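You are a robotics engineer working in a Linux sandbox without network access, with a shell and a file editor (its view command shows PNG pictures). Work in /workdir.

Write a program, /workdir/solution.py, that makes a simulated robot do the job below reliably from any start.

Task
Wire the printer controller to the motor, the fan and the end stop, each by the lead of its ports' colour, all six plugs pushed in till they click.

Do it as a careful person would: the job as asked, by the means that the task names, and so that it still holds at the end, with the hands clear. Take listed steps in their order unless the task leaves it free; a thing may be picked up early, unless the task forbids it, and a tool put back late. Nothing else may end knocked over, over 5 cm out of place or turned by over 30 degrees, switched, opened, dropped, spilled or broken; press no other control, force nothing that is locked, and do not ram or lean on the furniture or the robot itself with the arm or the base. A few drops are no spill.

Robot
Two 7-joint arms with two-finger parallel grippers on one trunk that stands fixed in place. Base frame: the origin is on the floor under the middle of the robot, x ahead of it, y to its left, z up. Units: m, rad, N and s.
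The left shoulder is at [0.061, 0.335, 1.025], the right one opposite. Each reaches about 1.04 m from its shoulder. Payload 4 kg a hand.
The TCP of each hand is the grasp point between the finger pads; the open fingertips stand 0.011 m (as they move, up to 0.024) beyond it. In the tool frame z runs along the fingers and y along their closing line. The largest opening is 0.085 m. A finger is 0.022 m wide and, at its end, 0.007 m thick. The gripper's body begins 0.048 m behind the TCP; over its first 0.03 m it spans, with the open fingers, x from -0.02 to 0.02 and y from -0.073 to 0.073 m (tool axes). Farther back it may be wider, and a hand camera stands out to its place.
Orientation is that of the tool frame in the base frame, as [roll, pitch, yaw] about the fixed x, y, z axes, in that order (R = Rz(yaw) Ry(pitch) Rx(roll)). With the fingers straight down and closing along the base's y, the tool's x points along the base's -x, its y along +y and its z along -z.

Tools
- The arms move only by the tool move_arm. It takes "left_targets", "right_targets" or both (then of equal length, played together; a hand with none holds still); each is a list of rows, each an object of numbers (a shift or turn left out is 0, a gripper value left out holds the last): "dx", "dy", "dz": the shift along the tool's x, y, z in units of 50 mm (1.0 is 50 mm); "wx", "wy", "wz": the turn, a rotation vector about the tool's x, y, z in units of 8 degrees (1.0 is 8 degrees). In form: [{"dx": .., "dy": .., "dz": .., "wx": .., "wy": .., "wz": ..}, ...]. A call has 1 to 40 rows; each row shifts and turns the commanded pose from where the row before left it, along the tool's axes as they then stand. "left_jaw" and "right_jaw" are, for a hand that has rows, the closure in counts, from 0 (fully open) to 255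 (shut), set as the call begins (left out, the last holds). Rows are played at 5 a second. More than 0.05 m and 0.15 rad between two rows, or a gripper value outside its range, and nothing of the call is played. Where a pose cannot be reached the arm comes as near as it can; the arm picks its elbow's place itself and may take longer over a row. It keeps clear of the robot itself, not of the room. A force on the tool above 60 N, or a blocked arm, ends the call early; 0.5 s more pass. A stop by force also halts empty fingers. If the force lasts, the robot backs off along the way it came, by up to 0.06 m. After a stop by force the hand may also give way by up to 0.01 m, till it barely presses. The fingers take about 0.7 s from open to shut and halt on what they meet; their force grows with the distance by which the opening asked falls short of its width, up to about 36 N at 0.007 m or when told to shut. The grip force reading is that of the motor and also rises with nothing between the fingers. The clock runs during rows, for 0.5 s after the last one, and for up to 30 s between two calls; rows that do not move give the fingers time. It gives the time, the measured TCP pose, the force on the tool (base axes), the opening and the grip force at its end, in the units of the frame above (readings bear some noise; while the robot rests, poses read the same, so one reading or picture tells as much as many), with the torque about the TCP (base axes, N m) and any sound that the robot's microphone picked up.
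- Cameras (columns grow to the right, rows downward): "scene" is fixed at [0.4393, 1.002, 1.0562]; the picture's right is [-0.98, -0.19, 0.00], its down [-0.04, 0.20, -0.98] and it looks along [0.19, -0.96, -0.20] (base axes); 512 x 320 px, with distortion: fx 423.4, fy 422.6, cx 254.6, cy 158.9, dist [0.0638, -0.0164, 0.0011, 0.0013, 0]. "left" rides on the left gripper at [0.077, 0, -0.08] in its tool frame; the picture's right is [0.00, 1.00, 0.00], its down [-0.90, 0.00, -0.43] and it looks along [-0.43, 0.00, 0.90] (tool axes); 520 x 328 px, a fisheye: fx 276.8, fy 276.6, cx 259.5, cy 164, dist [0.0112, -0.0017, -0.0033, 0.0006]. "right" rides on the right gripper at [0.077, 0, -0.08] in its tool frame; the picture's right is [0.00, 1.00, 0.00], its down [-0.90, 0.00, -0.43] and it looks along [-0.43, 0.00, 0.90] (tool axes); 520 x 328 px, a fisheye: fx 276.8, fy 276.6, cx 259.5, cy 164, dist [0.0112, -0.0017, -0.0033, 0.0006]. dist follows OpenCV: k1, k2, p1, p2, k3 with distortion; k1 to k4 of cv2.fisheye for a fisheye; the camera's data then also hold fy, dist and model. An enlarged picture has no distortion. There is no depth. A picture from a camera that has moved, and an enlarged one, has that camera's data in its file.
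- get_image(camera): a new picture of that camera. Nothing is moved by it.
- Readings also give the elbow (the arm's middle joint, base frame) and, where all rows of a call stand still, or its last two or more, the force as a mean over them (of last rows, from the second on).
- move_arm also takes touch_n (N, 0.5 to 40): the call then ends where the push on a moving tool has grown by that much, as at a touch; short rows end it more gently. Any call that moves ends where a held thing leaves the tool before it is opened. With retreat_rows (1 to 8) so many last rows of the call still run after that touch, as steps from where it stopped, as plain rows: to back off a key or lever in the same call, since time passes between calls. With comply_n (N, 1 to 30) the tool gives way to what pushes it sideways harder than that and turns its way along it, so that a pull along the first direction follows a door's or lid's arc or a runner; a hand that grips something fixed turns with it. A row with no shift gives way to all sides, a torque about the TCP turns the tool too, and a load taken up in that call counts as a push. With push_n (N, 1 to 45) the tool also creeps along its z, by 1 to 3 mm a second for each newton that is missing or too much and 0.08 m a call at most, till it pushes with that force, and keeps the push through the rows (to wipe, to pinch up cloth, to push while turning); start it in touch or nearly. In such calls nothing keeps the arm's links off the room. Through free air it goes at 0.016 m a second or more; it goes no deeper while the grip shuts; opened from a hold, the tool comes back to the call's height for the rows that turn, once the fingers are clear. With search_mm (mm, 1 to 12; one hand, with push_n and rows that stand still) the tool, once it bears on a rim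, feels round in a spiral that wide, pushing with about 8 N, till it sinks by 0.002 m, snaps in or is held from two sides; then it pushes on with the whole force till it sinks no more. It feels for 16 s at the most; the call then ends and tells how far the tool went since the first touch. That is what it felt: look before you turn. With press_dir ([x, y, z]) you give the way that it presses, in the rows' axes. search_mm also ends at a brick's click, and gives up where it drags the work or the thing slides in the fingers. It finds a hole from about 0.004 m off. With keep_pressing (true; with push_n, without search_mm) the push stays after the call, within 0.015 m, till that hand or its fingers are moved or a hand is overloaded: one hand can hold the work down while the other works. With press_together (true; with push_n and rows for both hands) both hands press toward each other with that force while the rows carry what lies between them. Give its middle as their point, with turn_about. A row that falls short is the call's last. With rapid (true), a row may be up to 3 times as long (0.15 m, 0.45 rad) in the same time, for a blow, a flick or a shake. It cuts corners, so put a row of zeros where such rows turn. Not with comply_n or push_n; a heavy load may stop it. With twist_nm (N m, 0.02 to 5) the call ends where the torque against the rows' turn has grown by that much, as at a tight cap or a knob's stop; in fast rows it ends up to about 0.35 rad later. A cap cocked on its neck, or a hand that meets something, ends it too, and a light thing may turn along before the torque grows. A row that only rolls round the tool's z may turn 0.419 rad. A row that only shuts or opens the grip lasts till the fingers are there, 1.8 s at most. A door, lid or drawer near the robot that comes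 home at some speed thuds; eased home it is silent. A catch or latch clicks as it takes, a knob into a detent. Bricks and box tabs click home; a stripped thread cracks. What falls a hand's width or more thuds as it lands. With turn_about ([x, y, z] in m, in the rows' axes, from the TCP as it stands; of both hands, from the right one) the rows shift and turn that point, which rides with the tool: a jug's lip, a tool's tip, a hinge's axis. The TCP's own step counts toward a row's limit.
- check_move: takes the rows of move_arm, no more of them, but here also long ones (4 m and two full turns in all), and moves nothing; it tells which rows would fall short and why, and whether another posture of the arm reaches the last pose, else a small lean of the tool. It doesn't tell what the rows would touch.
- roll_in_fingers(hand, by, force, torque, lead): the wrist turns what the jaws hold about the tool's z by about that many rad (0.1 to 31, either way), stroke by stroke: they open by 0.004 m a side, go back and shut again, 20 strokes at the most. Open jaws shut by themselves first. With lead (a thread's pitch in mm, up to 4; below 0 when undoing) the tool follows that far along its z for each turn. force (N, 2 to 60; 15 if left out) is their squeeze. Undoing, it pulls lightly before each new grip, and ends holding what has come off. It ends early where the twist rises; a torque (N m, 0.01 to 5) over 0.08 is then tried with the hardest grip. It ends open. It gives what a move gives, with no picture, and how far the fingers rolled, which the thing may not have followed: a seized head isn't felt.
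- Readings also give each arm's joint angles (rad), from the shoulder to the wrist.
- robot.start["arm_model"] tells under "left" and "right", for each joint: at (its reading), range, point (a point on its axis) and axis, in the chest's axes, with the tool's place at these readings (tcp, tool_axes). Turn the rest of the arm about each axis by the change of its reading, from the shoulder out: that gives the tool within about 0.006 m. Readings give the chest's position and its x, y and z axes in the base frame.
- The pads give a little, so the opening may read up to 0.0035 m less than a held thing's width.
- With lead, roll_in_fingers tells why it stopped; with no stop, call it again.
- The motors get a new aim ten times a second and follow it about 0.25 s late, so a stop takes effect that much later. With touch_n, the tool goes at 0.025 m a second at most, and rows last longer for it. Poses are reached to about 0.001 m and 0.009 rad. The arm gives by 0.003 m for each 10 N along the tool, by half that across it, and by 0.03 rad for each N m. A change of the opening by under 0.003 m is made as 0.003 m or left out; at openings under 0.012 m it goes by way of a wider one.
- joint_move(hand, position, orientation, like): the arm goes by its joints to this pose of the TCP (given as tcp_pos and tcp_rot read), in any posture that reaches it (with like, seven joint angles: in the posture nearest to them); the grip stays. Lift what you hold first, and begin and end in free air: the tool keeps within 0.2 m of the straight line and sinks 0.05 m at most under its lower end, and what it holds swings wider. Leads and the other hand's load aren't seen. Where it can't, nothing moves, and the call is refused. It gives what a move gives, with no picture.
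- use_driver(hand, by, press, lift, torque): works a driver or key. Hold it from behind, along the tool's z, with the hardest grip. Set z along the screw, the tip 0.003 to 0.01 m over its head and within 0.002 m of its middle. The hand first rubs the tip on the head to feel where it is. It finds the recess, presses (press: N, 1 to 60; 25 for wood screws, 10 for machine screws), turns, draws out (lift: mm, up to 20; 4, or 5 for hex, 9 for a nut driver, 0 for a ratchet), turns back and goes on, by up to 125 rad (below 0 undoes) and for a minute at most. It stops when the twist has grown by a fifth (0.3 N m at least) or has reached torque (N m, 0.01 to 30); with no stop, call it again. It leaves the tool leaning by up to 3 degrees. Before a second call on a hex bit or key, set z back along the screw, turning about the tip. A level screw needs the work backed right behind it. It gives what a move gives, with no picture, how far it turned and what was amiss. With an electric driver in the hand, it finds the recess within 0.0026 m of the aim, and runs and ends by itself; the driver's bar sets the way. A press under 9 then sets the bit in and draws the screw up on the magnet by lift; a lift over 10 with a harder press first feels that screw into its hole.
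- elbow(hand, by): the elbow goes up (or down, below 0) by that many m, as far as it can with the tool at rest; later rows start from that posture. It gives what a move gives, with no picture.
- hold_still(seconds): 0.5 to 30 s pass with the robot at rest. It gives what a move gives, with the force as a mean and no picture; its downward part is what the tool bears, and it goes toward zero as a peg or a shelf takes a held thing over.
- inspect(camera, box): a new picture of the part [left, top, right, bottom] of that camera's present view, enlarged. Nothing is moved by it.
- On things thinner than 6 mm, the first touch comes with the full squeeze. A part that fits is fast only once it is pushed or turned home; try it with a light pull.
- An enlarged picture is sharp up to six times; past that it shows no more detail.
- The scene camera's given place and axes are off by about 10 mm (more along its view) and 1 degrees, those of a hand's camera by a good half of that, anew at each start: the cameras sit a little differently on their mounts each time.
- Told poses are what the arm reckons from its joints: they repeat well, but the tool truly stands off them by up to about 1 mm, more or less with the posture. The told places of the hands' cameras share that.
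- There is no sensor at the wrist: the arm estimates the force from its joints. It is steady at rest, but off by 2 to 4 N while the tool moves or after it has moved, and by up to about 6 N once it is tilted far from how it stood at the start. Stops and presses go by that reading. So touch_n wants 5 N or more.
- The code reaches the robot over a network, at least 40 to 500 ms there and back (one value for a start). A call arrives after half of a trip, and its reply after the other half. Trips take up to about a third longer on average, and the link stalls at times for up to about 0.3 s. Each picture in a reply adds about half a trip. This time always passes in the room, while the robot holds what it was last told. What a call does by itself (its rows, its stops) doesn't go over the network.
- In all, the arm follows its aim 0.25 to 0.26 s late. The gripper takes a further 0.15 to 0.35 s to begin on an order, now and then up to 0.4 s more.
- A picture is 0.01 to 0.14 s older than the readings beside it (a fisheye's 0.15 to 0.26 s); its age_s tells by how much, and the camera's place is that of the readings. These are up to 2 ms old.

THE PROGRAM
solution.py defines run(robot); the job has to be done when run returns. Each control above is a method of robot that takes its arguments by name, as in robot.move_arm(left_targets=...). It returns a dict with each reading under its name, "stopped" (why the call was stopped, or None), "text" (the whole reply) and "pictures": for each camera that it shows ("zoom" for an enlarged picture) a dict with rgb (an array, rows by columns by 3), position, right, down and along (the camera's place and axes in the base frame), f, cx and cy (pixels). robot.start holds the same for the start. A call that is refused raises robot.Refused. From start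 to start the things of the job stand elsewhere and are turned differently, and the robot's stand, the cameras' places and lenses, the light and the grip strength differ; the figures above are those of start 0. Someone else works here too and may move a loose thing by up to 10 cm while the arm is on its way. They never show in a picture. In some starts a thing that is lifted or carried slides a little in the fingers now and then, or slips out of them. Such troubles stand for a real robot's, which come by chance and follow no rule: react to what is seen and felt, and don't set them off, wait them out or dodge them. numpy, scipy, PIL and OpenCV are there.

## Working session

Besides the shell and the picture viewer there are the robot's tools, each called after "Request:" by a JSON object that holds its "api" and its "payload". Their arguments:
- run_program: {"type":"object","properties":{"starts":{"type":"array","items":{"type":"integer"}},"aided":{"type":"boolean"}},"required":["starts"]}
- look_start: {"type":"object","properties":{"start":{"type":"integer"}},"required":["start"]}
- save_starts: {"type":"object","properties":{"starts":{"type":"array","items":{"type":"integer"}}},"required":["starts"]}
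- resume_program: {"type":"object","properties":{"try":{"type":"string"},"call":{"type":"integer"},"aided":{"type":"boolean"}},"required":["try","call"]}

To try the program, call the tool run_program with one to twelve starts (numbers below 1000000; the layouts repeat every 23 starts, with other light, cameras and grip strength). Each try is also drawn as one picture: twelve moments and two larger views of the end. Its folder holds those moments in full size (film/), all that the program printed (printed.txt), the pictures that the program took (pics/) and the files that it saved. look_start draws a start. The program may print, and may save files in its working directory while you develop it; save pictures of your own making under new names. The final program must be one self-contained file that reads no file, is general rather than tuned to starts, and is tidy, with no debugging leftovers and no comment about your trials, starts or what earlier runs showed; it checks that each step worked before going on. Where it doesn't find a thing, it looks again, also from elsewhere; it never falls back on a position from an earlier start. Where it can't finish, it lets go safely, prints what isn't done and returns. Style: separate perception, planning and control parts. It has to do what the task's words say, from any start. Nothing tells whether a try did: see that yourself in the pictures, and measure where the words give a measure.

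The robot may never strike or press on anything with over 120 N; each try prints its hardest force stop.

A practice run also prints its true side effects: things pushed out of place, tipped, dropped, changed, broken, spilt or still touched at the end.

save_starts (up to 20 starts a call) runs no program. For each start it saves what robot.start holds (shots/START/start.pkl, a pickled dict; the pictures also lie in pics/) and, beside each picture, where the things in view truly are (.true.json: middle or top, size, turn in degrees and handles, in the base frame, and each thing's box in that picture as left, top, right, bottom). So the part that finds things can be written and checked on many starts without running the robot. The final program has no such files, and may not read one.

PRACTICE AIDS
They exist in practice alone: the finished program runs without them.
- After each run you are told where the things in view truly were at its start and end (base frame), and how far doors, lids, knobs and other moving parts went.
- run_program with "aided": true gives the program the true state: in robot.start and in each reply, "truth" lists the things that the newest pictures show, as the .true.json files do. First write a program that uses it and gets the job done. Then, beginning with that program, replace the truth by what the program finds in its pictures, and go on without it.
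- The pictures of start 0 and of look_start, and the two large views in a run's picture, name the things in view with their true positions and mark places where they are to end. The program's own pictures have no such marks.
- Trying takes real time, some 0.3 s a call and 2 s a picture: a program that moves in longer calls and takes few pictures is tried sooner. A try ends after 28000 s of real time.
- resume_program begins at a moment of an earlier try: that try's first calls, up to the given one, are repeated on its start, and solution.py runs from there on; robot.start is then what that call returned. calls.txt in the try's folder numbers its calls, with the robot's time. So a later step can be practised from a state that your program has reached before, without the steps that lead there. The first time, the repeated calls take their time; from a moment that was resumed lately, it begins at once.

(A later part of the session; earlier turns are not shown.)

View /tmp/sheet.png

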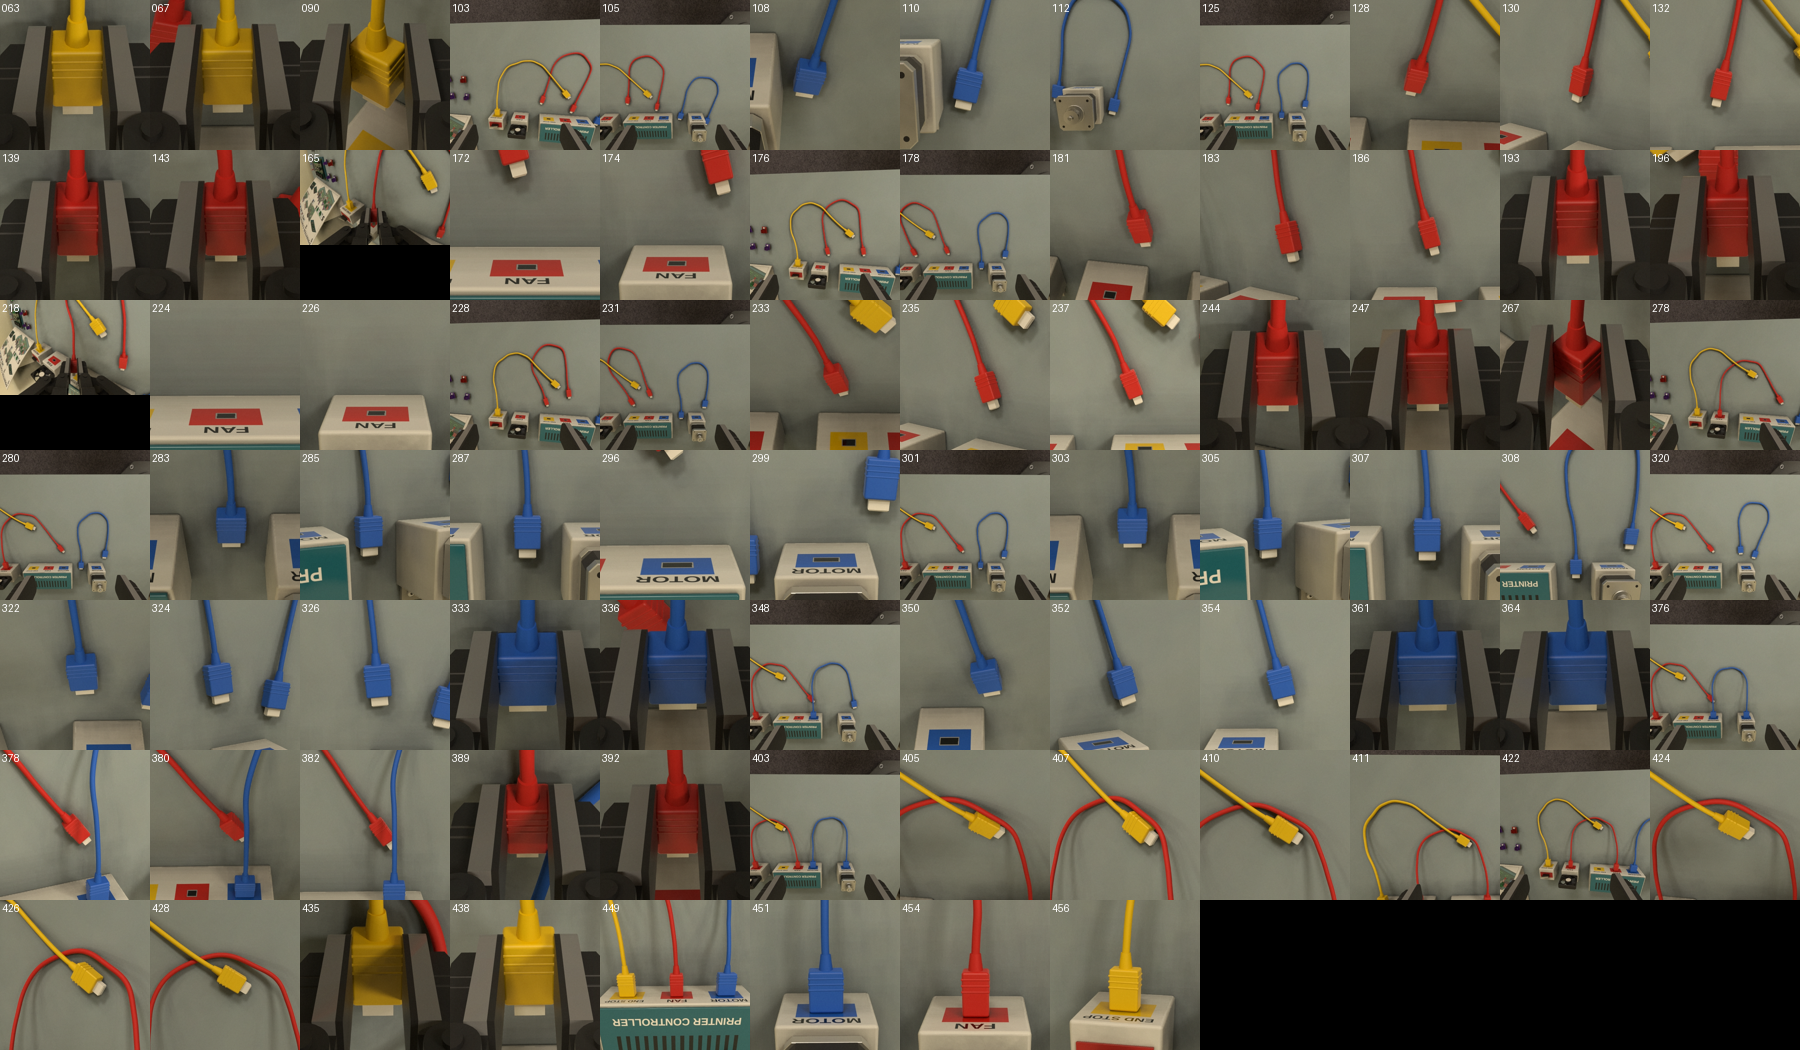

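```bash
cd /workdir && cmp solution.py runs/040_start69022/solution.py && cmp solution.py runs/039_start69000/solution.py && echo "identical to the tested file" && tail -n 9 solution.py
```

```text
identical to the tested file

def run(robot):
    job = Job(robot)
    for part in (job.work, job.finish):
        try:
            part()
        except (Setback, robot.Refused) as trouble:
            print(f"Stopped: {trouble}.")
    print(job.report())
```

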